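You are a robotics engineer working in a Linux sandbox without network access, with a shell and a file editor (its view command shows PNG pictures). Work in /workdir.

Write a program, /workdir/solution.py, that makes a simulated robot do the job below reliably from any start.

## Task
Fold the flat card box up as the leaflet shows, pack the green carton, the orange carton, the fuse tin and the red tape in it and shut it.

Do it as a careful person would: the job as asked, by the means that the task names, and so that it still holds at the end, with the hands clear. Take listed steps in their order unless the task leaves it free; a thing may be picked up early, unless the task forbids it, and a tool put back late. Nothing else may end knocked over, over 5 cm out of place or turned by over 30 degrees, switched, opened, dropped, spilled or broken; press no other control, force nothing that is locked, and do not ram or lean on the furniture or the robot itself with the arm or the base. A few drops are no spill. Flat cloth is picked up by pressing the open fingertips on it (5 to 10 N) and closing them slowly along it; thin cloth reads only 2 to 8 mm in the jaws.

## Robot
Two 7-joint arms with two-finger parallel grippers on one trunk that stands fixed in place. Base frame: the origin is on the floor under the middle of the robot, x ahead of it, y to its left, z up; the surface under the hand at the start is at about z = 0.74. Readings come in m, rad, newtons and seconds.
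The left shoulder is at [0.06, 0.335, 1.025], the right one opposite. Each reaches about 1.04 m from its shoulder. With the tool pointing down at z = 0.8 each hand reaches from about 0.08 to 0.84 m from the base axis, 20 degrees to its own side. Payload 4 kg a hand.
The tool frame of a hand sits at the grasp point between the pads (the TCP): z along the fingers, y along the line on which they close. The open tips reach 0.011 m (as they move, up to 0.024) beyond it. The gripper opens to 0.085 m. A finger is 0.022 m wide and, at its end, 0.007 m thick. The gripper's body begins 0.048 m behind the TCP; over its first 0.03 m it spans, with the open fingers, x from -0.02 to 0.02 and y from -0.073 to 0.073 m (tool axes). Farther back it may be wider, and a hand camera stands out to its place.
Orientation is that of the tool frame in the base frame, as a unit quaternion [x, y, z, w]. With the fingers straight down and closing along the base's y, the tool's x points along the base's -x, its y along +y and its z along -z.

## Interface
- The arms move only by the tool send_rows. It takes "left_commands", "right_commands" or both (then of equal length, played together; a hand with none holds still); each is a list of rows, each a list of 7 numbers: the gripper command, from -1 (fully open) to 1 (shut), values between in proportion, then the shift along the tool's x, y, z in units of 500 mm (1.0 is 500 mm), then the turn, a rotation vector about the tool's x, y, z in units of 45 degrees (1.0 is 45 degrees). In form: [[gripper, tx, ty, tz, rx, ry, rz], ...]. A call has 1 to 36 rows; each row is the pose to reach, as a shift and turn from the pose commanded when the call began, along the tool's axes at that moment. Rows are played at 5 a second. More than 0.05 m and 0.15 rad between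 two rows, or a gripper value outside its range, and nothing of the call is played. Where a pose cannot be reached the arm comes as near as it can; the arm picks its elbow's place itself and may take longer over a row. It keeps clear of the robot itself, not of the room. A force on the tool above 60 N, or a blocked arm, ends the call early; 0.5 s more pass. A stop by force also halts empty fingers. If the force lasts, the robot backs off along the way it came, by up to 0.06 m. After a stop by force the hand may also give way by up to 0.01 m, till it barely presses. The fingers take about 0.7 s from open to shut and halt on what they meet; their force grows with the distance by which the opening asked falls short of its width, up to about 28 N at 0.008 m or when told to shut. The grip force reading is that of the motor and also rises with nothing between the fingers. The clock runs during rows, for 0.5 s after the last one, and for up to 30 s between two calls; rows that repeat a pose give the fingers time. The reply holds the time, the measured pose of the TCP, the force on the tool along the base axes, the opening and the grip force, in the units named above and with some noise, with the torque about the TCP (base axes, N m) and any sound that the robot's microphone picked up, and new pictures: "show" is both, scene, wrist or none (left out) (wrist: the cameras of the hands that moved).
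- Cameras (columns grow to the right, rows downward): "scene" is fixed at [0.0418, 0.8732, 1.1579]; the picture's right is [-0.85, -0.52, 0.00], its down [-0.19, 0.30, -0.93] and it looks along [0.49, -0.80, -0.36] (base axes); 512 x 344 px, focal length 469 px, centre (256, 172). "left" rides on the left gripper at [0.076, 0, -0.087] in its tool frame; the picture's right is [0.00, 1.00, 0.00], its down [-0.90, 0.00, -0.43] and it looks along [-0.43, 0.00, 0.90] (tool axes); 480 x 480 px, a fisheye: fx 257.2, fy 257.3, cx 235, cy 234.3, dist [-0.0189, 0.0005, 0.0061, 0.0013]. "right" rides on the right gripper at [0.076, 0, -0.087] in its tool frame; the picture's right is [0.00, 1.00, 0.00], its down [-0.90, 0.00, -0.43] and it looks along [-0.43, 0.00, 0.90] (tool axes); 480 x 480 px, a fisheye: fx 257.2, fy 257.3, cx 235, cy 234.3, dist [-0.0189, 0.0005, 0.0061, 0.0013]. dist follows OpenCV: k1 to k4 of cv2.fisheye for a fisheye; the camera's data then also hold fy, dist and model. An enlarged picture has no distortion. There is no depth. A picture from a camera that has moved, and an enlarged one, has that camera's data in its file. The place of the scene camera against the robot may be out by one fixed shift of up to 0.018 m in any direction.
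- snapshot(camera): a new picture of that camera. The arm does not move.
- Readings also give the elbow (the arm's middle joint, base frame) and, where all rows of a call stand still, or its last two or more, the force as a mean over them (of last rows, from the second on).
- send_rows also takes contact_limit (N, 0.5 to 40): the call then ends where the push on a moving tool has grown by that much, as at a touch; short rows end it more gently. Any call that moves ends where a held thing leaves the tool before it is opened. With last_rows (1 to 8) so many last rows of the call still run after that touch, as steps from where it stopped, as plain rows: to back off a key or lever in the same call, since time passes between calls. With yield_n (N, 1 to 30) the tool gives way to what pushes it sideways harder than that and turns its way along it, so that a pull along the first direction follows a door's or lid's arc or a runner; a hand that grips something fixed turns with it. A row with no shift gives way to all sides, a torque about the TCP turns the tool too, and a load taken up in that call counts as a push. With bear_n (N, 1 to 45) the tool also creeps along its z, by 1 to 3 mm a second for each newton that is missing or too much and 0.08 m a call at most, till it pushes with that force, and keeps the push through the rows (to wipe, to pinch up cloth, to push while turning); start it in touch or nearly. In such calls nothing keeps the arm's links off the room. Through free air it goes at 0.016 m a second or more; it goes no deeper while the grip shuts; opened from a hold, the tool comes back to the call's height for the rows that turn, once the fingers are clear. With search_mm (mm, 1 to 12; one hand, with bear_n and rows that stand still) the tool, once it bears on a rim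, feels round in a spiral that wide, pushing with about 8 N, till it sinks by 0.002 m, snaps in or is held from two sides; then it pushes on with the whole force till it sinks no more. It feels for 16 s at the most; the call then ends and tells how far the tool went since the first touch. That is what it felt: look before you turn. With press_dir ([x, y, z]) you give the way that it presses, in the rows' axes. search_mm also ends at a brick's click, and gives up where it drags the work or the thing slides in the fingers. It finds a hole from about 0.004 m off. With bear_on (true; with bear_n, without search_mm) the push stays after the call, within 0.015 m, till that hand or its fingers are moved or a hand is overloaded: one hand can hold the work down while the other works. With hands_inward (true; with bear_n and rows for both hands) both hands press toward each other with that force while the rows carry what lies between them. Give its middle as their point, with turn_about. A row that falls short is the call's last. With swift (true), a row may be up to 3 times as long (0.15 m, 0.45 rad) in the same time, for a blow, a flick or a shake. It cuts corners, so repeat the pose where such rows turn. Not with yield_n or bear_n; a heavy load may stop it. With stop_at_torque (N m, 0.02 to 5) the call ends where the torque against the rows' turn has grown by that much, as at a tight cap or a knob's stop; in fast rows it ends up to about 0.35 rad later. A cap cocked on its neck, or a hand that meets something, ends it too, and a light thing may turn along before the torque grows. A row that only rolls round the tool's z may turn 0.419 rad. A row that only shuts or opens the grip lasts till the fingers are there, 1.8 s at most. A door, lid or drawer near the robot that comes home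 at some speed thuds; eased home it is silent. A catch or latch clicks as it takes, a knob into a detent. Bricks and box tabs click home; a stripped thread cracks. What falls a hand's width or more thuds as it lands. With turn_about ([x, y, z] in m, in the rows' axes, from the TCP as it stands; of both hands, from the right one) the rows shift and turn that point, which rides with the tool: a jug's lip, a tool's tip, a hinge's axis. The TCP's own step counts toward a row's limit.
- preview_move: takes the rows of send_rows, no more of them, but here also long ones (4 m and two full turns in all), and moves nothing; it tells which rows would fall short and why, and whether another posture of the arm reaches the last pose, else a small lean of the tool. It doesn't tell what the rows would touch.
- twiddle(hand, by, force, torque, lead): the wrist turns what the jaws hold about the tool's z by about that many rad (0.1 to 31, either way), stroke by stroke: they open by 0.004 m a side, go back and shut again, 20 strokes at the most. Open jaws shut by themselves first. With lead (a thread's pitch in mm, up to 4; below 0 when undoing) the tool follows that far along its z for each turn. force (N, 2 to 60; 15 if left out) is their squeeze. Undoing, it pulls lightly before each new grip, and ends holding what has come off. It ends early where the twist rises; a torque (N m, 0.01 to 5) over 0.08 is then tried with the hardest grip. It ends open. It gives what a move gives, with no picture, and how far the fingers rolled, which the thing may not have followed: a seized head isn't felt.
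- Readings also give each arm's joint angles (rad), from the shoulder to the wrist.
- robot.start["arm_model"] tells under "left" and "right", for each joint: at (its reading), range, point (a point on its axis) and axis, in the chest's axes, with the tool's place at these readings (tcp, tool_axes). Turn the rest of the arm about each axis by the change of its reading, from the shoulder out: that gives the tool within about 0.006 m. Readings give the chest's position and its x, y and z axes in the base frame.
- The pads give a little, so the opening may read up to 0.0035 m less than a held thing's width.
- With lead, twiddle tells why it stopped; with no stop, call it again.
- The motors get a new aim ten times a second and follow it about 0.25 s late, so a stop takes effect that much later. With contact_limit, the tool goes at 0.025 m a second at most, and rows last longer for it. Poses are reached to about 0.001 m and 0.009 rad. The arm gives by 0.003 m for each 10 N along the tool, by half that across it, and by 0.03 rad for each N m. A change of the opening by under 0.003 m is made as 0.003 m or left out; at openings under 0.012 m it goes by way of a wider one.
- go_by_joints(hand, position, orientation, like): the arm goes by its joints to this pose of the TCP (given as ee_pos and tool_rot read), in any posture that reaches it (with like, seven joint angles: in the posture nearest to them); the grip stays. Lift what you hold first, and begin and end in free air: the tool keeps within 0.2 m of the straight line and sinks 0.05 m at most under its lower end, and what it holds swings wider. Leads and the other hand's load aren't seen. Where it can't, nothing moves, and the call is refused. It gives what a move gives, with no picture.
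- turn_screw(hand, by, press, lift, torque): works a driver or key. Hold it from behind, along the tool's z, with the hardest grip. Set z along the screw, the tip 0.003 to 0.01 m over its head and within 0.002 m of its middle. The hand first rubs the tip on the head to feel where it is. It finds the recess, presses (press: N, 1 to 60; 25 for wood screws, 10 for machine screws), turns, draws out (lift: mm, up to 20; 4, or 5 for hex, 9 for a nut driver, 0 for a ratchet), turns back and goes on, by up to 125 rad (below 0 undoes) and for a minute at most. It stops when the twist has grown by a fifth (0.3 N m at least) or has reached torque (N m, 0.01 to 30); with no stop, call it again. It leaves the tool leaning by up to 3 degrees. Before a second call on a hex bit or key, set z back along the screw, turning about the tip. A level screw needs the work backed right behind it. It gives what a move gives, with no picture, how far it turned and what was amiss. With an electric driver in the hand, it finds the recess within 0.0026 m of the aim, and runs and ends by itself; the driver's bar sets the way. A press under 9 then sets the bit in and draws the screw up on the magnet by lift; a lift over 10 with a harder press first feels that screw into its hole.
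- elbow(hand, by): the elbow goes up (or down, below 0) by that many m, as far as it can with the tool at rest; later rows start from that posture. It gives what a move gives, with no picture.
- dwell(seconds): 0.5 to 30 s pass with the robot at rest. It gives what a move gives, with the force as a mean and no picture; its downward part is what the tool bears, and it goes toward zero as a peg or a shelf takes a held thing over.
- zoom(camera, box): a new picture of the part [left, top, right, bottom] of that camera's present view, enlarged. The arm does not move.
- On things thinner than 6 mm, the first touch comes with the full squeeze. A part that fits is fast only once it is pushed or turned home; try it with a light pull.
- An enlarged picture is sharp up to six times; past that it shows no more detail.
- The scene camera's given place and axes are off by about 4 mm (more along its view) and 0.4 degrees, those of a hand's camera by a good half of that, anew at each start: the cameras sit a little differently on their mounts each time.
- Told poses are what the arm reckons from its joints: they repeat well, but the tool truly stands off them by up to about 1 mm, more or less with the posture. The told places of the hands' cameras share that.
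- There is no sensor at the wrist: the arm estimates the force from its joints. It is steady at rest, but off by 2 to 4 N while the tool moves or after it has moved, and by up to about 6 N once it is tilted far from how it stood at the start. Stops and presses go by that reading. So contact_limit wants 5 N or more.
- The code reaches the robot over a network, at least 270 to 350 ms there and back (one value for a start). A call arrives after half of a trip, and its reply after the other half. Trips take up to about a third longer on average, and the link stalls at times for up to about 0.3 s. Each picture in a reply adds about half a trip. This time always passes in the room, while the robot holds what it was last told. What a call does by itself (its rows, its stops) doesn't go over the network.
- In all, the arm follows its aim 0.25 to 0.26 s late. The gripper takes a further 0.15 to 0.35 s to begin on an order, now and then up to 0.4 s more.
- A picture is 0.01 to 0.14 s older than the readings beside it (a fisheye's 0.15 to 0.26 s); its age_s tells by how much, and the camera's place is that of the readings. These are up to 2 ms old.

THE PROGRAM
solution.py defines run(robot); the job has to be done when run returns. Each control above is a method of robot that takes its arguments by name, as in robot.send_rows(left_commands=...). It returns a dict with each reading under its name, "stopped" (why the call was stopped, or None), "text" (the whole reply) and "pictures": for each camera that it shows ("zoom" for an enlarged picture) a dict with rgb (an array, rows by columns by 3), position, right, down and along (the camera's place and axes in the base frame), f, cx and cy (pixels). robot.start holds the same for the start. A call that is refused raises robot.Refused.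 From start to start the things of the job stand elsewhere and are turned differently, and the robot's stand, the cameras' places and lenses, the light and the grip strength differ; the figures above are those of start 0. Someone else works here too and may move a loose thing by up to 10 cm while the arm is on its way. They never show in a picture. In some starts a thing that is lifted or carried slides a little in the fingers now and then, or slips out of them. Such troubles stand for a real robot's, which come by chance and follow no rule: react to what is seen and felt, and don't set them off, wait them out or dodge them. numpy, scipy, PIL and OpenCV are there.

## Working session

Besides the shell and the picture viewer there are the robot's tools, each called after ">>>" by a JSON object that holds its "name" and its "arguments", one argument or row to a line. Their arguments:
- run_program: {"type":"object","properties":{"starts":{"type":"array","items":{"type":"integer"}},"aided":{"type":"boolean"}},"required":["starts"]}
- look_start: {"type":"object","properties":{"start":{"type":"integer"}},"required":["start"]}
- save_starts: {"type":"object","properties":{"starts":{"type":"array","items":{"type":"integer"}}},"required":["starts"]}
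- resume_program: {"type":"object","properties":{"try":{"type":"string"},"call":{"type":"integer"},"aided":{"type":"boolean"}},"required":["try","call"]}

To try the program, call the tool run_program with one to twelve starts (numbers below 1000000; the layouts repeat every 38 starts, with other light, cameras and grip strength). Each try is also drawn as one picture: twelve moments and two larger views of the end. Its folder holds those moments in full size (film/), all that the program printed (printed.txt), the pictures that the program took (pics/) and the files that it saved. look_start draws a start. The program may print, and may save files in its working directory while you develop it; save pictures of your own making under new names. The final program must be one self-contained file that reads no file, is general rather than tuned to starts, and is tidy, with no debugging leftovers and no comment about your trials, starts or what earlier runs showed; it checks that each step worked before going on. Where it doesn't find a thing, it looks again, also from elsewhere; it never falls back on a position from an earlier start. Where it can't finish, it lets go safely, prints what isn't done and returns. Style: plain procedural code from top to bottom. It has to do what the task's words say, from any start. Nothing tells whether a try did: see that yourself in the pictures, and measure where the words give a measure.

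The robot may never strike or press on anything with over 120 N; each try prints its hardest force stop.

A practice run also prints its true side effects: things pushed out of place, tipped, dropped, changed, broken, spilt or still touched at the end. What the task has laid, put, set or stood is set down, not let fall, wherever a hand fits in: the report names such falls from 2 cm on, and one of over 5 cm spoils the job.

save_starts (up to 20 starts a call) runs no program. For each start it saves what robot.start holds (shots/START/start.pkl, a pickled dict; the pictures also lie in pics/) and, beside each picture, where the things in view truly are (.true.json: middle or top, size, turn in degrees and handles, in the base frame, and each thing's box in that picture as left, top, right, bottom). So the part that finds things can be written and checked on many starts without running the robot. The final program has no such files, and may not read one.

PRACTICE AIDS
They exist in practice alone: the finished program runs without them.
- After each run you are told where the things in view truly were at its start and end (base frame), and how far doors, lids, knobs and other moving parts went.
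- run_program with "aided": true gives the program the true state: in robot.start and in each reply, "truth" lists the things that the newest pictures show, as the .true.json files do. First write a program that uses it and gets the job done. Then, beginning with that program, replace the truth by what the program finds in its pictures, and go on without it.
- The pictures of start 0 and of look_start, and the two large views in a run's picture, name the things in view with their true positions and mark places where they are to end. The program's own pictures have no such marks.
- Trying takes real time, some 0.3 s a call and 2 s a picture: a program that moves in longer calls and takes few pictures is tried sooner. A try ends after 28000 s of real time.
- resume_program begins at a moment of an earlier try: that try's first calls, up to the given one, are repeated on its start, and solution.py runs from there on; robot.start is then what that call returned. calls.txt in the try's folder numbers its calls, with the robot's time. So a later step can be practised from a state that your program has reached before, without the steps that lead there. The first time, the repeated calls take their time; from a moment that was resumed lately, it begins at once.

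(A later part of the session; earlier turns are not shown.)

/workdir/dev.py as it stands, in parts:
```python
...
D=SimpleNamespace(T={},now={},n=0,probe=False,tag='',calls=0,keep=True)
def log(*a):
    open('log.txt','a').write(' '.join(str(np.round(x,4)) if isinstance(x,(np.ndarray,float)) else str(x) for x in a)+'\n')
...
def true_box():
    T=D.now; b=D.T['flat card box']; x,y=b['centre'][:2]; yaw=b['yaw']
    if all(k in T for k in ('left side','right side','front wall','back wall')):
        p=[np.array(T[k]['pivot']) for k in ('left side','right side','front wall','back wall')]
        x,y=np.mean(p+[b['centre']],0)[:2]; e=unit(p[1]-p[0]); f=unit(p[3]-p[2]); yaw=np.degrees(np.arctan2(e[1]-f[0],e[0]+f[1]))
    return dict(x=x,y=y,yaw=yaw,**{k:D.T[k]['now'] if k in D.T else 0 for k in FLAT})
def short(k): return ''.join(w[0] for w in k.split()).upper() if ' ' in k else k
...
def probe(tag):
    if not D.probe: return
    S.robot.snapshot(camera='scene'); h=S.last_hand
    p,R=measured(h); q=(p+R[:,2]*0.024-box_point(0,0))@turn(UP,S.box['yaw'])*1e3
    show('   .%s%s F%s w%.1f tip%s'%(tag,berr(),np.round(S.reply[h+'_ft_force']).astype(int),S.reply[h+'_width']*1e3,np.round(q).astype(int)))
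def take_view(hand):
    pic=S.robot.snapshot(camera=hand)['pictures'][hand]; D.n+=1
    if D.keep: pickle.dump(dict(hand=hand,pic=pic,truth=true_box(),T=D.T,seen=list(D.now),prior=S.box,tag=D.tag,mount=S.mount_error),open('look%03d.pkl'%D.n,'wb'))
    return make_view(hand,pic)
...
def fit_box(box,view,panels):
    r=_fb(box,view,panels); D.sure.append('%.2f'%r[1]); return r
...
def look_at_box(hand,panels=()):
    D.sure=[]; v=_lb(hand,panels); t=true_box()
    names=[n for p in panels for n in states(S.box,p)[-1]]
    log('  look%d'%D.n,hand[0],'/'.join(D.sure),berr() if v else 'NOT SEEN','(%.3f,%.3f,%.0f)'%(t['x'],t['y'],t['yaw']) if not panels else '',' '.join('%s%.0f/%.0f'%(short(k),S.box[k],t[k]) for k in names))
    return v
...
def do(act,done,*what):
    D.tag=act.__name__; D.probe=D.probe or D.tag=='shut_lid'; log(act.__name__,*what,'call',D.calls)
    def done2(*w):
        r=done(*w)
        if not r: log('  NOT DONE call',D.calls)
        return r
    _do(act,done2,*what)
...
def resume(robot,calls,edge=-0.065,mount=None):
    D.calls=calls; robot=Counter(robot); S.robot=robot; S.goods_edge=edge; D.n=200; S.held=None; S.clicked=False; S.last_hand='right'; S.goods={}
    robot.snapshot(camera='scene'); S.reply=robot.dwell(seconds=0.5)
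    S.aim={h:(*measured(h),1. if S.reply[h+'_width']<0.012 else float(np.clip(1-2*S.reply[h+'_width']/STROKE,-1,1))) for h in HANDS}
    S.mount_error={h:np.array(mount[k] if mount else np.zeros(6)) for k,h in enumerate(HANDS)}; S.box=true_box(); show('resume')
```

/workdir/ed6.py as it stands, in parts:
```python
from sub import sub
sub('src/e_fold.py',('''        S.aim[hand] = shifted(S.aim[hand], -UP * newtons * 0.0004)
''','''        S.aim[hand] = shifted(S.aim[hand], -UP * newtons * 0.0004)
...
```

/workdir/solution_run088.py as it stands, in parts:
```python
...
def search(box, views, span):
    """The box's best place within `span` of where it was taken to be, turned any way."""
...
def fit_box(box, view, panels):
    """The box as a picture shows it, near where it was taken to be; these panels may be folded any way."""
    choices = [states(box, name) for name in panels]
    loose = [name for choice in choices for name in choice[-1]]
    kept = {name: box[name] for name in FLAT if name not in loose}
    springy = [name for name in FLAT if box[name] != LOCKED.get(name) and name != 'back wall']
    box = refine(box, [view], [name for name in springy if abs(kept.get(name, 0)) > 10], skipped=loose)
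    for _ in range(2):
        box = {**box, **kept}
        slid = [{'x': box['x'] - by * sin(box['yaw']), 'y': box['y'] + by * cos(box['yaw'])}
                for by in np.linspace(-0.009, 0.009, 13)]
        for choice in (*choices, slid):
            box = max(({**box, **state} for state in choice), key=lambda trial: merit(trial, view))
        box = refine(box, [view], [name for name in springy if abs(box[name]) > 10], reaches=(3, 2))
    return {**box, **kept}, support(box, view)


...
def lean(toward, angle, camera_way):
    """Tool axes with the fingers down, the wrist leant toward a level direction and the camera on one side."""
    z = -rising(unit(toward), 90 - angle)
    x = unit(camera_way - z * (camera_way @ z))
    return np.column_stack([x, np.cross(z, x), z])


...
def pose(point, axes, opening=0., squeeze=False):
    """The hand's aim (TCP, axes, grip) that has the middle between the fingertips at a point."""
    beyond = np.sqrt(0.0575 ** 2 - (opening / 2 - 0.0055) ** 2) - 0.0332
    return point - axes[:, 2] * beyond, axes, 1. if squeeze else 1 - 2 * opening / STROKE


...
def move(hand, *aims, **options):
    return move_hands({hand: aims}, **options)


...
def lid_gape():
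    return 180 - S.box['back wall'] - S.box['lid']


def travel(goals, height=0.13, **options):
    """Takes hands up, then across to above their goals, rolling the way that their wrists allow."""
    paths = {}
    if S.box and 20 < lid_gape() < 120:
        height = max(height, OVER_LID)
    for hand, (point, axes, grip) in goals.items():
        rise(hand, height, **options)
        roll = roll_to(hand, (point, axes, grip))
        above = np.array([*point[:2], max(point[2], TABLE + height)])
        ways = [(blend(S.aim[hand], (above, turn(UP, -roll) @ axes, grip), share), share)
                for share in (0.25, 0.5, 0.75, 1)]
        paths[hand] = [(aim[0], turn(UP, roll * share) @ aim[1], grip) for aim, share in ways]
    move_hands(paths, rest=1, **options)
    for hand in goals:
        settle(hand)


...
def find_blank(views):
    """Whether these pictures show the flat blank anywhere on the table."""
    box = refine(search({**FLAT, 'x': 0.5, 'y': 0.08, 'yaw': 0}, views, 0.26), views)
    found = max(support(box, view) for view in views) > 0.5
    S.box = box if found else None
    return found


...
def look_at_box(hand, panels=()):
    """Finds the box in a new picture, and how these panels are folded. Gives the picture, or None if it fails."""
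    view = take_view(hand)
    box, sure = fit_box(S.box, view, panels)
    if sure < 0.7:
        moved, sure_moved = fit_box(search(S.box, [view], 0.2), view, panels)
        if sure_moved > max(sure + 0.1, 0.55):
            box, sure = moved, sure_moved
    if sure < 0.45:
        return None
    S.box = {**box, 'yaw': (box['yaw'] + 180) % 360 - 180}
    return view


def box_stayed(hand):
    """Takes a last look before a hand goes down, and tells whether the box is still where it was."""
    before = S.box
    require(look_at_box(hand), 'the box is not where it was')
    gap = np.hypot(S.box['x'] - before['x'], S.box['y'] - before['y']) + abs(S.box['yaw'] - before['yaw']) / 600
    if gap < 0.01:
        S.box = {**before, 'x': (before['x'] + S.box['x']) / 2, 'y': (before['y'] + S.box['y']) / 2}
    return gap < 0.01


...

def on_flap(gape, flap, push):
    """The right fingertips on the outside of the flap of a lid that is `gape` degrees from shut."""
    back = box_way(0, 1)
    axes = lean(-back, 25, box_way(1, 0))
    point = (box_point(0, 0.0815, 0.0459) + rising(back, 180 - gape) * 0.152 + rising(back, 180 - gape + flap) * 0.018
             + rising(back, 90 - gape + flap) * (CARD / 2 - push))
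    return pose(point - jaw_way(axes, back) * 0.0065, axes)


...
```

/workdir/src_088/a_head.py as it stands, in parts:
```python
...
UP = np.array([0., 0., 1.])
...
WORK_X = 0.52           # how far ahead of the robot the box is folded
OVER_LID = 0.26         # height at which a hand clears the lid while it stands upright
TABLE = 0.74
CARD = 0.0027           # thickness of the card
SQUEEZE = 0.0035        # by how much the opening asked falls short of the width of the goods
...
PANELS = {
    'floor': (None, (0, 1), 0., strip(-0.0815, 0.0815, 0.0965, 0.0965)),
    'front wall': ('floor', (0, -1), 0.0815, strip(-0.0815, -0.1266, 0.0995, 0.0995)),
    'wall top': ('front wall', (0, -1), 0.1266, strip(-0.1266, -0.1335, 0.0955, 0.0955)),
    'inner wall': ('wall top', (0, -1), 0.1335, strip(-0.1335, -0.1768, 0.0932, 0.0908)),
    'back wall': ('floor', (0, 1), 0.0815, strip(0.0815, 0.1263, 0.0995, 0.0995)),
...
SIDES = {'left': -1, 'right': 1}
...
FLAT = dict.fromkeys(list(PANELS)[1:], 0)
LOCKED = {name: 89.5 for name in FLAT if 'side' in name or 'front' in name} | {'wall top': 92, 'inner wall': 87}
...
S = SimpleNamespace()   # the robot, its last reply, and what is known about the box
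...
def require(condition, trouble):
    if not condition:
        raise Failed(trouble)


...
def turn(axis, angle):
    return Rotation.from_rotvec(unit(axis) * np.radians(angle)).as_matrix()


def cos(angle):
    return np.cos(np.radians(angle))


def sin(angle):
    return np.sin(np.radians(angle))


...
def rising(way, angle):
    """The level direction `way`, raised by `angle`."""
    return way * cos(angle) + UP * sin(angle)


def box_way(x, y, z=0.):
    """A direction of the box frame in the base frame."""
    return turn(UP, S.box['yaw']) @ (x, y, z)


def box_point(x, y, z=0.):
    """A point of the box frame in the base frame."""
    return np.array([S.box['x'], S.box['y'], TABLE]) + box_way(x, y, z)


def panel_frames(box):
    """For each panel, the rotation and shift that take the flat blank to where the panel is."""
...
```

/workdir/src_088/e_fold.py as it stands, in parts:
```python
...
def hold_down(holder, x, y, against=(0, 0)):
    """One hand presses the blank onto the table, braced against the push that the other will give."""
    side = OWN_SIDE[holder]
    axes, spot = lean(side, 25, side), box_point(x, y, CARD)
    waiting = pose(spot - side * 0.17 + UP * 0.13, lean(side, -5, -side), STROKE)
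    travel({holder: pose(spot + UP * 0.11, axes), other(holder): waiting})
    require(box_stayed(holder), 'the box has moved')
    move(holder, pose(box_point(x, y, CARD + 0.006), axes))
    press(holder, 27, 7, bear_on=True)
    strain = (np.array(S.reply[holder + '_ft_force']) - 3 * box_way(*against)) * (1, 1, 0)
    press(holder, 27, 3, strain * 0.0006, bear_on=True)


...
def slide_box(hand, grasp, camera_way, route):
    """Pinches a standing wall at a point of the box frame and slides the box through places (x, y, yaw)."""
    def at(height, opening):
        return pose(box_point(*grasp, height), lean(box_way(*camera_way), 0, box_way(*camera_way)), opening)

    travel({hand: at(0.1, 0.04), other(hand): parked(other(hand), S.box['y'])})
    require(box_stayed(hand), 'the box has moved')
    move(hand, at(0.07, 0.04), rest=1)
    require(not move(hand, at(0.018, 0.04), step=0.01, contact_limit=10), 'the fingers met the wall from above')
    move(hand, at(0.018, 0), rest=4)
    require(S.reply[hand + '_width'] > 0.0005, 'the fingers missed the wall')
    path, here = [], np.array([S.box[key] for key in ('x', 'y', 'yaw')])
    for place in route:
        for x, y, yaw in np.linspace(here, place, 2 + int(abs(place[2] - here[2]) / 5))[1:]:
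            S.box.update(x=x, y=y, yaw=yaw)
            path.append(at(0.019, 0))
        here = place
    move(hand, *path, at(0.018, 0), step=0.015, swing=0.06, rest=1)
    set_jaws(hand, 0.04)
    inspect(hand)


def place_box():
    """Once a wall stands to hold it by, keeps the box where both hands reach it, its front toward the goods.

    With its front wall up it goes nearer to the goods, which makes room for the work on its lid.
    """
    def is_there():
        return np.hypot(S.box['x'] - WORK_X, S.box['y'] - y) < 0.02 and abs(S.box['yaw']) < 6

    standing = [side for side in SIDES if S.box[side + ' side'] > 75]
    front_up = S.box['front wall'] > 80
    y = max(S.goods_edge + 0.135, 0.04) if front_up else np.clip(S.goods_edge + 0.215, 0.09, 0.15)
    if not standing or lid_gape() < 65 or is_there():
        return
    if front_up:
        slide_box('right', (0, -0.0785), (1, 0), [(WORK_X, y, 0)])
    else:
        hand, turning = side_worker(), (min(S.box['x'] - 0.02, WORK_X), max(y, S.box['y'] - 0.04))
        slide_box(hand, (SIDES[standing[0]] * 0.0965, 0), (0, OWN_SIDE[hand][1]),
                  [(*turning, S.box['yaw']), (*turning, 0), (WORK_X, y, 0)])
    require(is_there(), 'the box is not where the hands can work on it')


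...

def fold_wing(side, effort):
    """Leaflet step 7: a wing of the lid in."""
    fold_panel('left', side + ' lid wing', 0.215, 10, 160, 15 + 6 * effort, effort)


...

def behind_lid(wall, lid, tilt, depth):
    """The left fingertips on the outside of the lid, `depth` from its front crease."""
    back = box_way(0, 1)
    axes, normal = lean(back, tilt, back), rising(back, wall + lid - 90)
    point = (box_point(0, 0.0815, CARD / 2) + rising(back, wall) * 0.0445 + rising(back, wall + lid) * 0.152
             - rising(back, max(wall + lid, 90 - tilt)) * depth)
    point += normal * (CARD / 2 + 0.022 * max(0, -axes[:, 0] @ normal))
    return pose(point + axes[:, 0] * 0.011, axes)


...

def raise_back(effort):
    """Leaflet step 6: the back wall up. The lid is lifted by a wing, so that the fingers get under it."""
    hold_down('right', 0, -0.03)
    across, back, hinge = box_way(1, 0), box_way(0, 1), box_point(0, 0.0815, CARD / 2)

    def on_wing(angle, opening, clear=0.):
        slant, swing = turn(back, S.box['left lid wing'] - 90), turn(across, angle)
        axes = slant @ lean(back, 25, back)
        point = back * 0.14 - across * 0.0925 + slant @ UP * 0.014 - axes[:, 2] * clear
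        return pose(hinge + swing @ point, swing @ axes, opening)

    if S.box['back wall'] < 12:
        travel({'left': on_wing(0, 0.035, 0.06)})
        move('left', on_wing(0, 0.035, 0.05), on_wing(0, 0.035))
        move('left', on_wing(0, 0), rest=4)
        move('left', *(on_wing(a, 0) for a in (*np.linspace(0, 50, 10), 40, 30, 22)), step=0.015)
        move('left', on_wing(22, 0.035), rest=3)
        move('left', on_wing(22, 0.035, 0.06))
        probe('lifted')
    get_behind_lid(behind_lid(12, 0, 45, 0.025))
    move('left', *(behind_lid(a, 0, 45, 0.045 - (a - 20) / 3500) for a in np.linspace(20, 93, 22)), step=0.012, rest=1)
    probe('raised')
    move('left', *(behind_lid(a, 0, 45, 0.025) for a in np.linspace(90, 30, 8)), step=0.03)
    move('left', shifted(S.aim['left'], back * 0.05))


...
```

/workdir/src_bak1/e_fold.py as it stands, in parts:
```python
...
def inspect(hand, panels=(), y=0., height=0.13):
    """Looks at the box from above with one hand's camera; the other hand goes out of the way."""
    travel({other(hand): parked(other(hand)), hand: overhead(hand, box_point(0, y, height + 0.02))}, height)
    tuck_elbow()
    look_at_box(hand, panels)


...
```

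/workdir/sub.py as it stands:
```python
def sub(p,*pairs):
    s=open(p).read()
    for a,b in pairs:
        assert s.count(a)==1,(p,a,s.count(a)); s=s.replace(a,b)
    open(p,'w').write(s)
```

>>> {"name": "resume_program", "arguments": {
  "try": "084_start3004",
  "call": 182,
  "aided": true
}}

```text
start 3004: the program ran to its end; ended at 483 s after 32 calls; force stops 0; side effects: none; picture: runs/091_start3004/film.png
truly, at the start (base frame, m): flat card box middle [0.487, 0.085, 0.741], turned 47.0 degrees; green carton middle [0.436, -0.254, 0.765], turned -55.0 degrees; flat card box inside top [0.486, 0.086, 0.743], turned 47.0 degrees; orange carton middle [0.367, -0.302, 0.763], turned -55.0 degrees; fuse tin middle [0.369, -0.158, 0.761], turned -145.0 degrees; red tape middle [0.3, -0.206, 0.76], turned -145.0 degrees; flat card box right side middle [0.569, 0.171, 0.741], turned to 0.0 degrees (shut 90.0, open 0.0); flat card box front wall middle [0.563, 0.013, 0.741], turned to -0.0 degrees (shut 90.0, open 0.0); flat card box right front ear middle [0.646, 0.098, 0.741], turned to -0.0 degrees (shut 90.0, open 0.0); flat card box wall top middle [0.582, -0.005, 0.741], turned to -0.0 degrees (shut 90.0, open 0.0); flat card box back wall middle [0.411, 0.156, 0.741], turned to -0.0 degrees (shut 90.0, open 0.0); flat card box right back ear middle [0.493, 0.242, 0.741], turned to 0.0 degrees (shut 90.0, open 0.0); flat card box inner wall middle [0.601, -0.022, 0.741], turned to 0.0 degrees (shut 90.0, open 0.0); flat card box left side middle [0.406, -0.002, 0.741], turned to 0.0 degrees (shut 90.0, open 0.0); flat card box left front ear middle [0.483, -0.075, 0.741], turned to -0.0 degrees (shut 90.0, open 0.0); flat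 card box left back ear middle [0.33, 0.069, 0.741], turned to 0.0 degrees (shut 90.0, open 0.0)
truly, at the end (base frame, m): flat card box middle [0.518, 0.065, 0.785], turned 1.0 degrees; green carton middle [0.436, -0.254, 0.765], turned -55.0 degrees; flat card box inside top [0.518, 0.067, 0.785], turned 1.0 degrees; orange carton middle [0.367, -0.302, 0.763], turned -55.0 degrees; fuse tin middle [0.369, -0.158, 0.761], turned -145.0 degrees; red tape middle [0.3, -0.206, 0.76], turned -145.0 degrees; flat card box front wall middle [0.519, 0.008, 0.848], turned to 89.4 degrees (shut 90.0, open 0.0); flat card box wall top middle [0.519, 0.022, 0.865], turned to 92.9 degrees (shut 90.0, open 0.0); flat card box inner wall middle [0.519, 0.014, 0.844], turned to 86.2 degrees (shut 90.0, open 0.0); flat card box left side middle [0.421, 0.076, 0.804], turned to 89.6 degrees (shut 90.0, open 0.0); flat card box right side middle [0.615, 0.078, 0.804], turned to 89.6 degrees (shut 90.0, open 0.0); flat card box left back ear middle [0.446, 0.141, 0.763], turned to 94.5 degrees (shut 90.0, open 0.0); flat card box right back ear middle [0.589, 0.142, 0.763], turned to 94.4 degrees (shut 90.0, open 0.0); flat card box back wall middle [0.517, 0.156, 0.742], turned to 32.4 degrees (shut 90.0, open 0.0); flat card box lid middle [0.516, 0.255, 0.742], turned to -0.1 degrees (shut 90.0, open 0.0); flat card box left lid wing middle [0.407, 0.257, 0.742], turned to 0.0 degrees (shut 90.0, open 0.0)
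truly, parts that move: flat card box right side turns from 90 (shut) to 0 (open) degrees: 0 at the start, 0 to 89.6 on the way, 89.6 at the end; flat card box front wall turns from 90 (shut) to 0 (open) degrees: -0 at the start, -0 to 90.6 on the way, 89.4 at the end; flat card box right front ear turns from 90 (shut) to 0 (open) degrees: -0 at the start, -0 to -0 on the way, -0 at the end; flat card box wall top turns from 90 (shut) to 0 (open) degrees: -0 at the start, -0 to 93 on the way, 92.9 at the end; flat card box back wall turns from 90 (shut) to 0 (open) degrees: -0 at the start, -0 to 88.4 on the way, 32.4 at the end; flat card box right back ear turns from 90 (shut) to 0 (open) degrees: 0 at the start, 0 to 95.5 on the way, 94.4 at the end; flat card box inner wall turns from 90 (shut) to 0 (open) degrees: 0 at the start, 0 to 86.2 on the way, 86.2 at the end; flat card box left side turns from 90 (shut) to 0 (open) degrees: 0 at the start, 0 to 89.6 on the way, 89.6 at the end
resume FW=89 WT=93 IW=86 LS=90 LBE=96 RS=90 RBE=96
start tilt 0 BW 0.0 lid -0.0 FW 89.4 LBE 95.7 piv [0.517, 0.134, 0.741] F [ 0. -1.  0.] yaw 1.0
  look201 l 0.89 e(-0.3,-1.3,0.0) (0.518,0.052,1) 
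held tilt 0 BW -0.0 lid 0.2 FW 89.4 LBE 95.7 piv [0.517, 0.134, 0.741] F [ 0.  1. 28.] yaw 1.0
outside tilt 0 BW -0.0 lid 0.2 FW 89.4 LBE 95.7 piv [0.517, 0.134, 0.741] F [ 1. -2.  1.] yaw 1.0
bite tilt 0 BW -0.0 lid 0.2 FW 90.6 LBE 95.7 piv [0.517, 0.134, 0.741] F [ -1. -10.   2.] yaw 1.0
at20 tilt 20 BW 20.1 lid 0.2 FW 90.3 LBE 95.3 piv [0.517, 0.134, 0.741] F [ 1. -6.  4.] yaw 1.0
at45 tilt 46 BW 45.6 lid 0.3 FW 90.0 LBE 94.9 piv [0.517, 0.134, 0.741] F [ 2. -5.  4.] yaw 1.0
at70 tilt 71 BW 70.8 lid 0.3 FW 89.4 LBE 94.6 piv [0.517, 0.134, 0.741] F [ 2. -3.  4.] yaw 1.0
at88 tilt 88 BW 88.4 lid 0.3 FW 89.4 LBE 94.5 piv [0.517, 0.134, 0.741] F [2. 0. 4.] yaw 1.0
at60 tilt 61 BW 60.8 lid 0.3 FW 90.2 LBE 94.5 piv [0.517, 0.134, 0.741] F [ 1. -4.  6.] yaw 1.0
at32 tilt 33 BW 32.5 lid 0.3 FW 90.5 LBE 94.5 piv [0.517, 0.134, 0.741] F [ 2. -4.  4.] yaw 1.0
off tilt 33 BW 32.5 lid 0.3 FW 89.4 LBE 94.5 piv [0.517, 0.134, 0.741] F [ 0. -1. -0.] yaw 1.0
released tilt 32 BW 32.4 lid -0.1 FW 89.4 LBE 94.5 piv [0.517, 0.134, 0.741] F [ 1.  1. -1.] yaw 1.0
later tilt 32 BW 32.4 lid -0.1 FW 89.4 LBE 94.5 piv [0.517, 0.134, 0.741] F [ 1.  1. -1.] yaw 1.0
```

View /workdir/runs/091_start3004/film.png

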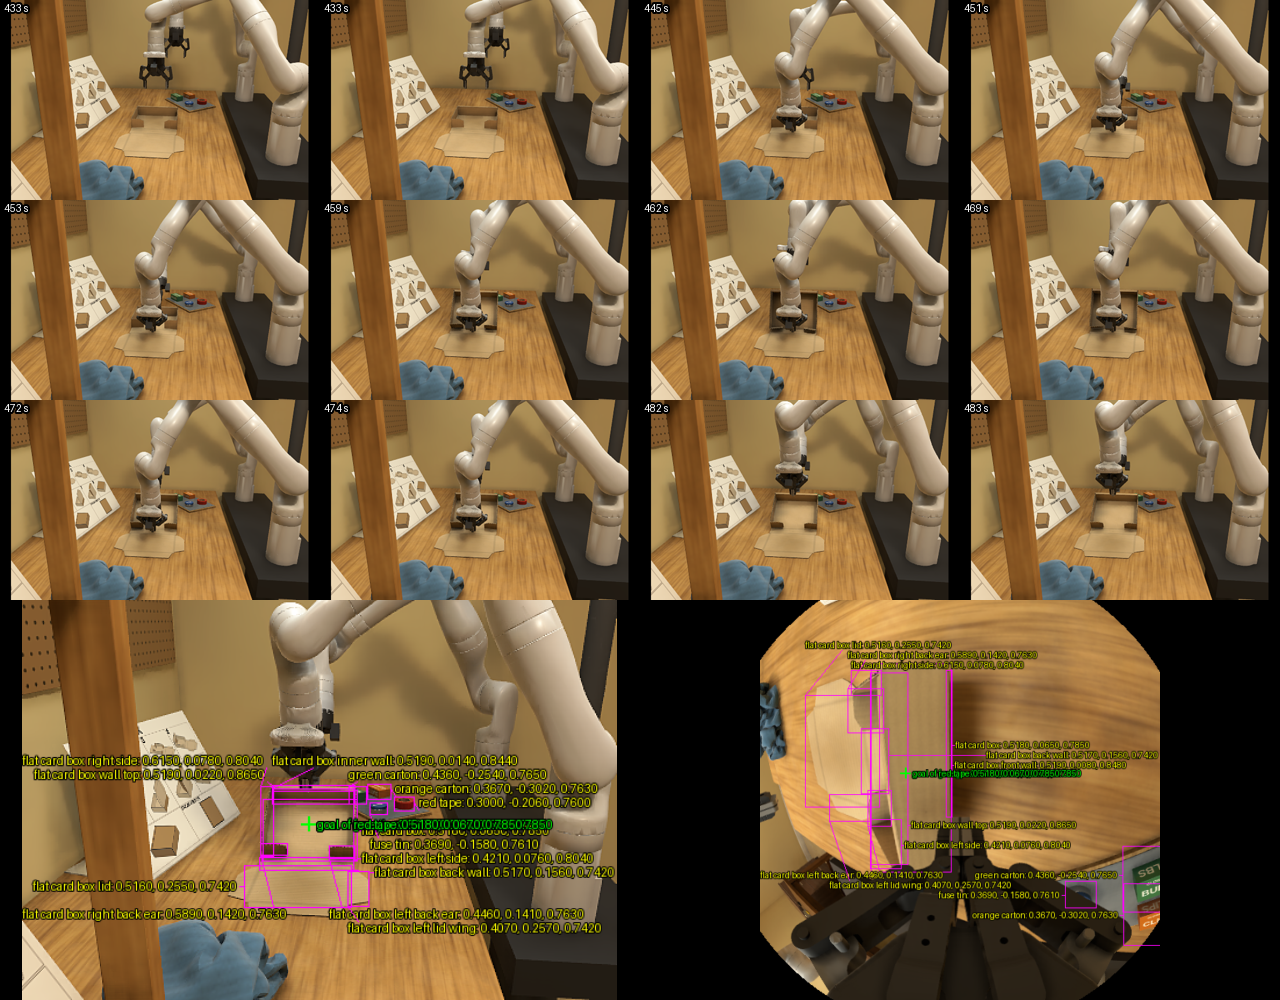

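```bash
cd /workdir; grep -n "def panel_frames" -A16 src/*.py | head -20; cat src/g_run.py | head -70
```

```text
src/a_head.py:119:def panel_frames(box):
src/a_head.py-120-    """For each panel, the rotation and shift that take the flat blank to where the panel is."""
src/a_head.py-121-    frames = {}
src/a_head.py-122-    for name, (parent, (x, y), crease, _) in PANELS.items():
src/a_head.py-123-        if parent is None:
src/a_head.py-124-            frames[name] = turn(UP, box['yaw']), np.array([box['x'], box['y'], TABLE + CARD / 2])
src/a_head.py-125-        elif box[name] == 0:
src/a_head.py-126-            frames[name] = frames[parent]
src/a_head.py-127-        else:
src/a_head.py-128-            rotation, shift = frames[parent]
src/a_head.py-129-            fold, hinge = turn((y, -x, 0), box[name]), np.array([x, y, 0]) * crease
src/a_head.py-130-            frames[name] = rotation @ fold, shift + rotation @ (hinge - fold @ hinge)
src/a_head.py-131-    return frames
src/a_head.py-132-


# ---------------------------------------------------------------- the job

def let_go():
    """After a failure: puts back what is still held, frees the fingers and lifts both hands."""
    for hand in (S.last_hand, other(S.last_hand)):
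        try:
            settle(hand)
            if hand == 'right' and S.held and still_held():
                carry_to(S.held)
                lower(S.held, 0.03)
                release()
            elif S.reply[hand + '_width'] > 0.0005:
                set_jaws(hand, min(S.reply[hand + '_width'] + 0.015, STROKE))
            rise(hand, 0.16, step=0.02)
        except Failed as failure:
            settle(hand)
            if hand == 'right' and 'blocked' in str(failure):
                tuck_elbow()
    S.held = None


def do(act, done, *what):
    """Tries a step, harder each time, until a look at the work shows it done."""
    effort, trouble = 0, 'it did not stay'
    for _ in range(8):
        try:
            place_box()
            act(*what, effort)
            effort = min(effort + 1, 2)
        except Failed as failure:
            trouble = failure
            let_go()
        if done(*what):
            return
    raise Failed(f'{act.__name__.replace("_", " ")} failed: {trouble}')


def fold_box():
    for side in ('left', 'right') if box_point(-0.15, 0)[0] > 0.3 else ('right', 'left'):
        do(fold_side, side_stands, side)
    do(fold_ears, ears_in, 'back', 165, 72)
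    do(fold_ears, ears_in, 'front', 165, 76)
    do(crease_front, front_creased)
    do(lock_front, front_locked)
    do(fold_ears, ears_in, 'back', 180, 88)
    for side in SIDES:
        do(fold_wing, wing_in, side)
    do(fold_flap, flap_creased)
    do(raise_back, back_raised)


def pack_goods():
    for name in [*GOODS, *GOODS]:
        if not is_in_box(name):
            do(pack, packed, name)
    require(all(map(is_in_box, GOODS)), 'not all of the goods lie in the box')


def run(robot):
    S.robot, S.reply, S.box, S.held, S.clicked, S.last_hand = robot, robot.start, None, None, False, 'right'
    S.aim, S.goods = {hand: (*measured(hand), -1.) for hand in HANDS}, {}
    undone = ['folding the box', 'packing the goods', 'shutting the lid']
    try:
        survey()
        fold_box()
        undone.pop(0)
        pack_goods()
        undone.pop(0)
```

```bash
cd /workdir && diff -r src src_088 && python3 - <<'E'
from sub import sub
sub('src/a_head.py',
('''OVER_LID = 0.26         # height at which a hand clears the lid while it stands upright
''','''OVER_LID = 0.26         # height at which a hand clears the lid while it stands upright
OVER_SLOPE = 0.18       # and the lid or the tray while the back wall has sprung back
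'''),
('''    """For each panel, the rotation and shift that take the flat blank to where the panel is."""
    frames = {}
    for name, (parent, (x, y), crease, _) in PANELS.items():
        if parent is None:
            frames[name] = turn(UP, box['yaw']), np.array([box['x'], box['y'], TABLE + CARD / 2])
        elif box[name] == 0:
            frames[name] = frames[parent]
        else:
            rotation, shift = frames[parent]
            fold, hinge = turn((y, -x, 0), box[name]), np.array([x, y, 0]) * crease
            frames[name] = rotation @ fold, shift + rotation @ (hinge - fold @ hinge)
    return frames
''','''    """For each panel, the rotation and shift that take the flat blank to where the panel is.

    The box can rock about its back crease: box['on lid'] is 0 with its floor on the table, 1 with its lid there.
    """
    def folded(frame, name, angle):
        if angle == 0:
            return frame
        (rotation, shift), (_, (x, y), crease, _) = frame, PANELS[name]
        fold, hinge = turn((y, -x, 0), angle), np.array([x, y, 0]) * crease
        return rotation @ fold, shift + rotation @ (hinge - fold @ hinge)

    table = turn(UP, box['yaw']), np.array([box['x'], box['y'], TABLE + CARD / 2])
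    frames = {'floor': folded(table, 'back wall', -box['on lid'] * box['back wall'])}
    for name in FLAT:
        frames[name] = folded(frames[PANELS[name][0]], name, box[name])
    return frames
'''))
import glob
def anywhere(*pairs):
    for a,b in pairs:
        fs=[f for f in glob.glob('src/*.py') if a in open(f).read()]
        assert len(fs)==1,(a,fs); sub(fs[0],(a,b))
anywhere(
("""if box[name] != LOCKED.get(name) and name != 'back wall']""","""if box[name] != LOCKED.get(name) and (name != 'back wall' or box['on lid'])]"""),
("""{**FLAT, 'x': 0.5, 'y': 0.08, 'yaw': 0}""","""{**FLAT, 'x': 0.5, 'y': 0.08, 'yaw': 0, 'on lid': 0}"""),
('''def travel(goals, height=0.13, **options):
    """Takes hands up, then across to above their goals, rolling the way that their wrists allow."""
    paths = {}
    if S.box and 20 < lid_gape() < 120:
        height = max(height, OVER_LID)
''','''def lid_slopes():
    """Whether the back wall has been folded and has sprung back, so that the lid or the tray is in the air."""
    return 120 <= lid_gape() < 165


def travel(goals, height=0.13, **options):
    """Takes hands up, then across to above their goals, rolling the way that their wrists allow."""
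    paths = {}
    if S.box and 20 < lid_gape() < 120:
        height = max(height, OVER_LID)
    elif S.box and lid_slopes() and len(goals) == 2:
        height = max(height, OVER_SLOPE)
'''),
('''    view = take_view(hand)
    box, sure = fit_box(S.box, view, panels)
    if sure < 0.7:
        moved, sure_moved = fit_box(search(S.box, [view], 0.2), view, panels)
''','''    def best_fit(boxes):
        return max((fit_box(guess, view, panels) for guess in boxes), key=lambda fit: fit[1])

    view = take_view(hand)
    guesses = [{**S.box, 'on lid': rocked} for rocked in (0, 1)] if lid_slopes() else [S.box]
    box, sure = best_fit(guesses)
    if sure < 0.7:
        moved, sure_moved = best_fit(search(guess, [view], 0.2) for guess in guesses)
'''),
('''    gap = np.hypot(S.box['x'] - before['x'], S.box['y'] - before['y']) + abs(S.box['yaw'] - before['yaw']) / 600
''','''    gap = np.hypot(S.box['x'] - before['x'], S.box['y'] - before['y']) + abs(S.box['yaw'] - before['yaw']) / 600
    gap += abs(S.box['on lid'] - before['on lid'])
'''),
('''    """One hand presses the blank onto the table, braced against the push that the other will give."""
''','''    """One hand presses the blank onto the table, braced against the push that the other will give.

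    Where the lid is pressed while it is in the air, the hand follows its arc, and the box rocks onto it.
    """
'''),
('''    move(holder, pose(box_point(x, y, CARD + 0.006), axes))
''','''    arc = np.arange(0 if S.box['on lid'] else S.box['back wall'], 6, -6)
    move(holder, *(pose(box_point(x, 0.0815, CARD + 0.006) + rising(box_way(0, 1), angle) * (y - 0.0815), axes)
                   for angle in (*arc, 0)))
    S.box['on lid'] = int(y > 0.0815)
'''),
('''    """Pinches a standing wall at a point of the box frame and slides the box through places (x, y, yaw)."""
    def at(height, opening):
        return pose(box_point(*grasp, height), lean(box_way(*camera_way), 0, box_way(*camera_way)), opening)
''','''    """Pinches a standing wall at a point of the floor's rim and takes the box through places (x, y, yaw, on lid)."""
    def at(height, opening):
        rotation, shift = panel_frames(S.box)['floor']
        way = np.array([*camera_way, 0])
        return pose(shift + rotation @ (*grasp, height - CARD / 2), rotation @ lean(way, 0, way), opening)
'''),
('''    path, here = [], np.array([S.box[key] for key in ('x', 'y', 'yaw')])
    for place in route:
        for x, y, yaw in np.linspace(here, place, 2 + int(abs(place[2] - here[2]) / 5))[1:]:
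            S.box.update(x=x, y=y, yaw=yaw)
''','''    keys = 'x', 'y', 'yaw', 'on lid'
    path, here = [], [S.box[key] for key in keys]
    for place in route:
        for between in np.linspace(here, place, 2 + int(abs(place[2] - here[2]) / 5 + 8 * here[3]))[1:]:
            S.box.update(zip(keys, between))
'''),
('''def place_box():
''','''def set_on_floor(effort=0):
    """Rocks a box that lies on its lid back onto its floor, by the front wall."""
    if S.box['on lid']:
        slide_box('left', (0, -0.0785), (1, 0), [(S.box['x'], S.box['y'], S.box['yaw'], 0)])
    require(not S.box['on lid'], 'the box still lies on its lid')


def place_box():
'''),
('''        slide_box('right', (0, -0.0785), (1, 0), [(WORK_X, y, 0)])
''','''        set_on_floor()
        slide_box('right', (0, -0.0785), (1, 0), [(WORK_X, y, 0, 0)])
'''),
('''[(*turning, S.box['yaw']), (*turning, 0), (WORK_X, y, 0)])''','''[(*turning, S.box['yaw'], 0), (*turning, 0, 0), (WORK_X, y, 0, 0)])'''),
('''    for side in SIDES:
        do(fold_wing, wing_in, side)
    do(fold_flap, flap_creased)
    do(raise_back, back_raised)
''','''    do(fold_back, back_folded)
    for side in SIDES:
        do(fold_wing, wing_in, side)
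    do(fold_flap, flap_creased)
    do(set_on_floor, on_floor)
'''),
('''def fold_wing(side, effort):
''','''def fold_back(effort):
    """Leaflet step 6: the back wall square to the floor. It is held flat, and the tray is turned up against it.

    The fingertips take the tray along by pushing on its front wall. The box is left lying on its lid.
    """
    def on_tray(angle, bite):
        axes, normal = lean(out, 35 - angle / 3, box_way(1, 0)), rising(out, angle)
        radius = 0.1645 - bite + angle / 45000 + 0.0065 * abs(normal @ axes[:, 1])
        return pose(hinge + normal * radius + rising(out, angle + 90) * 0.015, axes)

    hold_down('left', 0, 0.109, (0, 0.5))
    out, hinge, first = box_way(0, -1), box_point(0, 0.0815, CARD / 2), S.box['back wall']
    travel({'right': on_tray(first, -0.012)})
    move('right', on_tray(first, -0.012), rest=1)
    bite, S.box['back wall'] = 0.006 + 0.002 * effort, 32
    move('right', on_tray(first, bite), step=0.006, rest=1)
    move('right', *(on_tray(a, bite) for a in np.linspace(first, 88, 24)), rest=1)
    probe('up')
    move('right', *(on_tray(a, bite) for a in np.linspace(88, 32, 14)), on_tray(32, -0.03), step=0.015)
    probe('off')


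def back_folded():
    inspect('left', ['back wall'], 0.1, 0.2)
    return S.box['back wall'] > 24


def fold_wing(side, effort):
'''))
s=open('src/e_fold.py').read()
a=s.index('def behind_lid'); b=s.index('def raise_back')
moved=s[a:b]
s=s[:a]+'''def on_floor():
    inspect('right', ['back wall'], 0.05, 0.2)
    return not S.box['on lid']
'''
open('src/e_fold.py','w').write(s)
anywhere(('def on_flap(gape, flap, push):\n', moved+'def on_flap(gape, flap, push):\n'))
sub('dev.py',
('''    return dict(x=x,y=y,yaw=yaw,**{k:D.T[k]['now'] if k in D.T else 0 for k in FLAT})''',
'''    rocked=int(b.get('tilt',0)>8)
    if rocked:
        lever=0.0815*(1-cos(b['tilt'])); x,y=b['centre'][0]+lever*sin(yaw),b['centre'][1]-lever*cos(yaw)
        if 'back wall' in T: x,y=T['back wall']['pivot'][0]+0.0815*sin(yaw),T['back wall']['pivot'][1]-0.0815*cos(yaw)
    return {**dict(x=x,y=y,yaw=yaw,**{k:D.T[k]['now'] if k in D.T else 0 for k in FLAT}),'on lid':rocked}'''),
('''' '.join('%s%.0f/%.0f'%(short(k),S.box[k],t[k]) for k in names))''','''' '.join('%s%.0f/%.0f'%(short(k),S.box[k],t[k]) for k in names),'rock%d/%d'%(S.box['on lid'],t['on lid']) if S.box['on lid'] or t['on lid'] else '')'''))
E
cat > x15.py <<'E'


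def run(robot):
    resume(robot,182,-0.083,[[0.2,-1.0,-1.1,-0.1,0.1,-0.1],[-1.8,0.8,0.6,0.1,0.0,0.2]]); S.box.update(LOCKED); D.probe=True
    try:
        do(fold_back, back_folded)
        for side in SIDES:
            do(fold_wing, wing_in, side)
        do(fold_flap, flap_creased)
        do(set_on_floor, on_floor)
    except Failed as f: log('failed',f)
    print(open('log.txt').read())
E
./mk.sh dev.py x15.py
```

```text
1523 solution.py
```

>>> {"name": "resume_program", "arguments": {
  "try": "084_start3004",
  "call": 182,
  "aided": true
}}

```text
start 3004: the program ran to its end; ended at 647 s after 89 calls; force stops 0; side effects: none; picture: runs/092_start3004/film.png
truly, at the start (base frame, m): flat card box middle [0.487, 0.085, 0.741], turned 47.0 degrees; green carton middle [0.436, -0.254, 0.765], turned -55.0 degrees; flat card box inside top [0.486, 0.086, 0.743], turned 47.0 degrees; orange carton middle [0.367, -0.302, 0.763], turned -55.0 degrees; fuse tin middle [0.369, -0.158, 0.761], turned -145.0 degrees; red tape middle [0.3, -0.206, 0.76], turned -145.0 degrees; flat card box right side middle [0.569, 0.171, 0.741], turned to 0.0 degrees (shut 90.0, open 0.0); flat card box front wall middle [0.563, 0.013, 0.741], turned to -0.0 degrees (shut 90.0, open 0.0); flat card box right front ear middle [0.646, 0.098, 0.741], turned to -0.0 degrees (shut 90.0, open 0.0); flat card box wall top middle [0.582, -0.005, 0.741], turned to -0.0 degrees (shut 90.0, open 0.0); flat card box back wall middle [0.411, 0.156, 0.741], turned to -0.0 degrees (shut 90.0, open 0.0); flat card box right back ear middle [0.493, 0.242, 0.741], turned to 0.0 degrees (shut 90.0, open 0.0); flat card box inner wall middle [0.601, -0.022, 0.741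], turned to 0.0 degrees (shut 90.0, open 0.0); flat card box left side middle [0.406, -0.002, 0.741], turned to 0.0 degrees (shut 90.0, open 0.0); flat card box left front ear middle [0.483, -0.075, 0.741], turned to -0.0 degrees (shut 90.0, open 0.0); flat card box left back ear middle [0.33, 0.069, 0.741], turned to 0.0 degrees (shut 90.0, open 0.0)
truly, at the end (base frame, m): flat card box middle [0.518, 0.05, 0.741], turned 1.0 degrees; green carton middle [0.436, -0.254, 0.765], turned -55.0 degrees; flat card box inside top [0.518, 0.052, 0.743], turned 1.0 degrees; orange carton middle [0.367, -0.302, 0.763], turned -55.0 degrees; fuse tin middle [0.369, -0.158, 0.761], turned -145.0 degrees; red tape middle [0.3, -0.206, 0.76], turned -145.0 degrees; flat card box lid flap middle [0.514, 0.297, 0.869], turned to 54.3 degrees (shut 90.0, open 0.0); flat card box lid middle [0.515, 0.233, 0.808], turned to 0.2 degrees (shut 90.0, open 0.0); flat card box left lid wing middle [0.426, 0.225, 0.824], turned to 99.7 degrees (shut 90.0, open 0.0); flat card box right lid wing middle [0.604, 0.227, 0.824], turned to 99.7 degrees (shut 90.0, open 0.0); flat card box back wall middle [0.516, 0.15, 0.754], turned to 33.3 degrees (shut 90.0, open 0.0); flat card box left back ear middle [0.445, 0.125, 0.764], turned to 94.5 degrees (shut 90.0, open 0.0); flat card box right back ear middle [0.588, 0.127, 0.764], turned to 94.4 degrees (shut 90.0, open 0.0); flat card box left side middle [0.421, 0.049, 0.764], turned to 89.6 degrees (shut 90.0, open 0.0); flat card box right side middle [0.614, 0.051, 0.764], turned to 89.6 degrees (shut 90.0, open 0.0); flat card box wall top middle [0.519, -0.029, 0.786], turned to 92.9 degrees (shut 90.0, open 0.0)
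truly, parts that move: flat card box right side turns from 90 (shut) to 0 (open) degrees: 0 at the start, 0 to 89.6 on the way, 89.6 at the end; flat card box front wall turns from 90 (shut) to 0 (open) degrees: -0 at the start, -0 to 90.6 on the way, 89.4 at the end; flat card box right front ear turns from 90 (shut) to 0 (open) degrees: -0 at the start, -0 to -0 on the way, -0 at the end; flat card box wall top turns from 90 (shut) to 0 (open) degrees: -0 at the start, -0 to 93 on the way, 92.9 at the end; flat card box back wall turns from 90 (shut) to 0 (open) degrees: -0 at the start, -0 to 88.4 on the way, 33.3 at the end; flat card box right back ear turns from 90 (shut) to 0 (open) degrees: 0 at the start, 0 to 95.5 on the way, 94.4 at the end; flat card box inner wall turns from 90 (shut) to 0 (open) degrees: 0 at the start, 0 to 86.2 on the way, 86.2 at the end; flat card box left side turns from 90 (shut) to 0 (open) degrees: 0 at the start, 0 to 89.6 on the way, 89.6 at the end
resume FW=89 WT=93 IW=86 LS=90 LBE=96 RS=90 RBE=96
fold_back call 184
  look201 l 0.89 e(-0.2,-0.9,0.1) (0.518,0.052,1)  
   .upe(-0.1,-0.7,-0.2) F[ 1 -2  5] w0.0 tip[  0  91 166] BW=88
   .offe(0.1,-0.7,-0.1) F[ 1 -1  0] w0.0 tip[ -1 -79 119] BW=32
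  look202 l 0.43/0.83 e(-0.3,-0.0,-0.0)  BW32/32 lid0/-0 LF0/0 rock1/1
fold_wing left call 200
  look203 r 0.15/0.84 e(-0.3,0.2,-0.4) (0.518,0.053,1)  rock1/1
   .tope(-0.1,0.1,0.7) F[-2 -1  4] w0.0 tip[-71 215  14] LLW=152
   .pressede(-0.1,0.1,0.7) F[ 1  0 15] w0.0 tip[-68 215   6] LLW=172
  look204 l 0.19/0.88 e(-0.7,-0.6,-0.4)  LLW98/100 rock1/1
fold_wing right call 223
  look205 r 0.13/0.86 e(0.1,1.3,-0.4) (0.518,0.052,1)  rock1/1
   .tope(-0.3,-0.7,-0.4) F[6 0 4] w0.0 tip[ 74 215  15] LLW=100 RLW=150
   .pressede(-0.3,-0.7,-0.4) F[-2  1 16] w0.0 tip[ 71 215   5] RLW=172
  look206 l 0.19/0.87 e(-0.5,-0.5,-0.1)  RLW98/100 rock1/1
fold_flap call 246
  look207 r 0.10/0.87 e(-0.7,0.3,-0.2) (0.518,0.052,1)  rock1/1
   .swepte(-0.6,-0.1,-0.1) F[ 2  4 -2] w0.0 tip[  0 282  24] LF=101 RLW=100
  look208 l 0.89/0.28 e(-0.4,0.0,0.2)  LF64/54 
set_on_floor call 268
  look209 r 0.91/0.61 e(-0.2,0.9,-0.2)  BW34/33 lid0/0 LF54/54
```

```bash
cd /workdir; cat t17.py | head -40; python3 - <<'E'
import pickle,numpy as np
from PIL import Image
ims=[pickle.load(open('runs/092_start3004/look%d.pkl'%n,'rb'))['pic']['rgb'] for n in (202,203,206,208,209)]
ims.append(np.zeros_like(ims[0]))
Image.fromarray(np.vstack([np.hstack(ims[:3]),np.hstack(ims[3:])]).astype('uint8')).save('looks_092.png')
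E
```

```text
from vt import *
from multiprocessing import Pool
PAN={'fold_side':lambda l:None}
def one(a):
    r,n,l,line=a; t=l['truth']; p=dict(l['prior'])
    if p['front wall']>80 and l['tag']!='lock_front': p.update(LOCKED)
    if l['tag']=='shut_lid': p.update(SHUT)
    m=re.findall(r' ([A-Z]{2,3})-?\d+/',line); full={''.join(w[0] for w in k.split()).upper():k for k in FLAT if ' ' in k}
    panels=[full[k] for k in m] if l['tag']=='fold_ears' else [full[k] for k in m[:1]]
    S.mount_error=l['mount']; v=make_view(l['hand'],l['pic'])
    b,s=fit_box(p,v,panels)
    ang=max([abs(b[k]-t[k]) for k in panels]+[0]) if l['tag']!='shut_lid' else b['back wall']+b['lid']-t['back wall']-t['lid']
    return r,n,l['tag']+l['hand'][0]+('*' if panels else ''),s,(b['x']-t['x'])*1e3,(b['y']-t['y'])*1e3,b['yaw']-t['yaw'],ang
J=[]
for d in sorted(sum((glob.glob(f'runs/{a}*') for a in sys.argv[2:]),[])):
    used={int(x):y for x,y in re.findall(r'look(\d+)(.*)',open(d+'/log.txt').read())}
    for n,l in enumerate(looks(d[5:]),1):
        if n in used and re.search(sys.argv[1],l['tag']): J.append((d[5:],n,l,used[n]))
O=Pool(2).map(one,J); np.set_printoptions(suppress=True,linewidth=200)
for g in sorted({o[2] for o in O}):
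    A=np.array([o[3:] for o in O if o[2]==g]); print(g.ljust(15),len(A),'sup %.2f'%A[:,0].min(),'mean',A.mean(0)[1:].round(1),'sd',A.std(0)[1:].round(1),'max',abs(A).max(0)[1:].round(1))
for o in O:
    if np.hypot(*o[4:6])>3.5 or abs(o[7])>12: print(*o[:3],np.round(o[3:],1))
```

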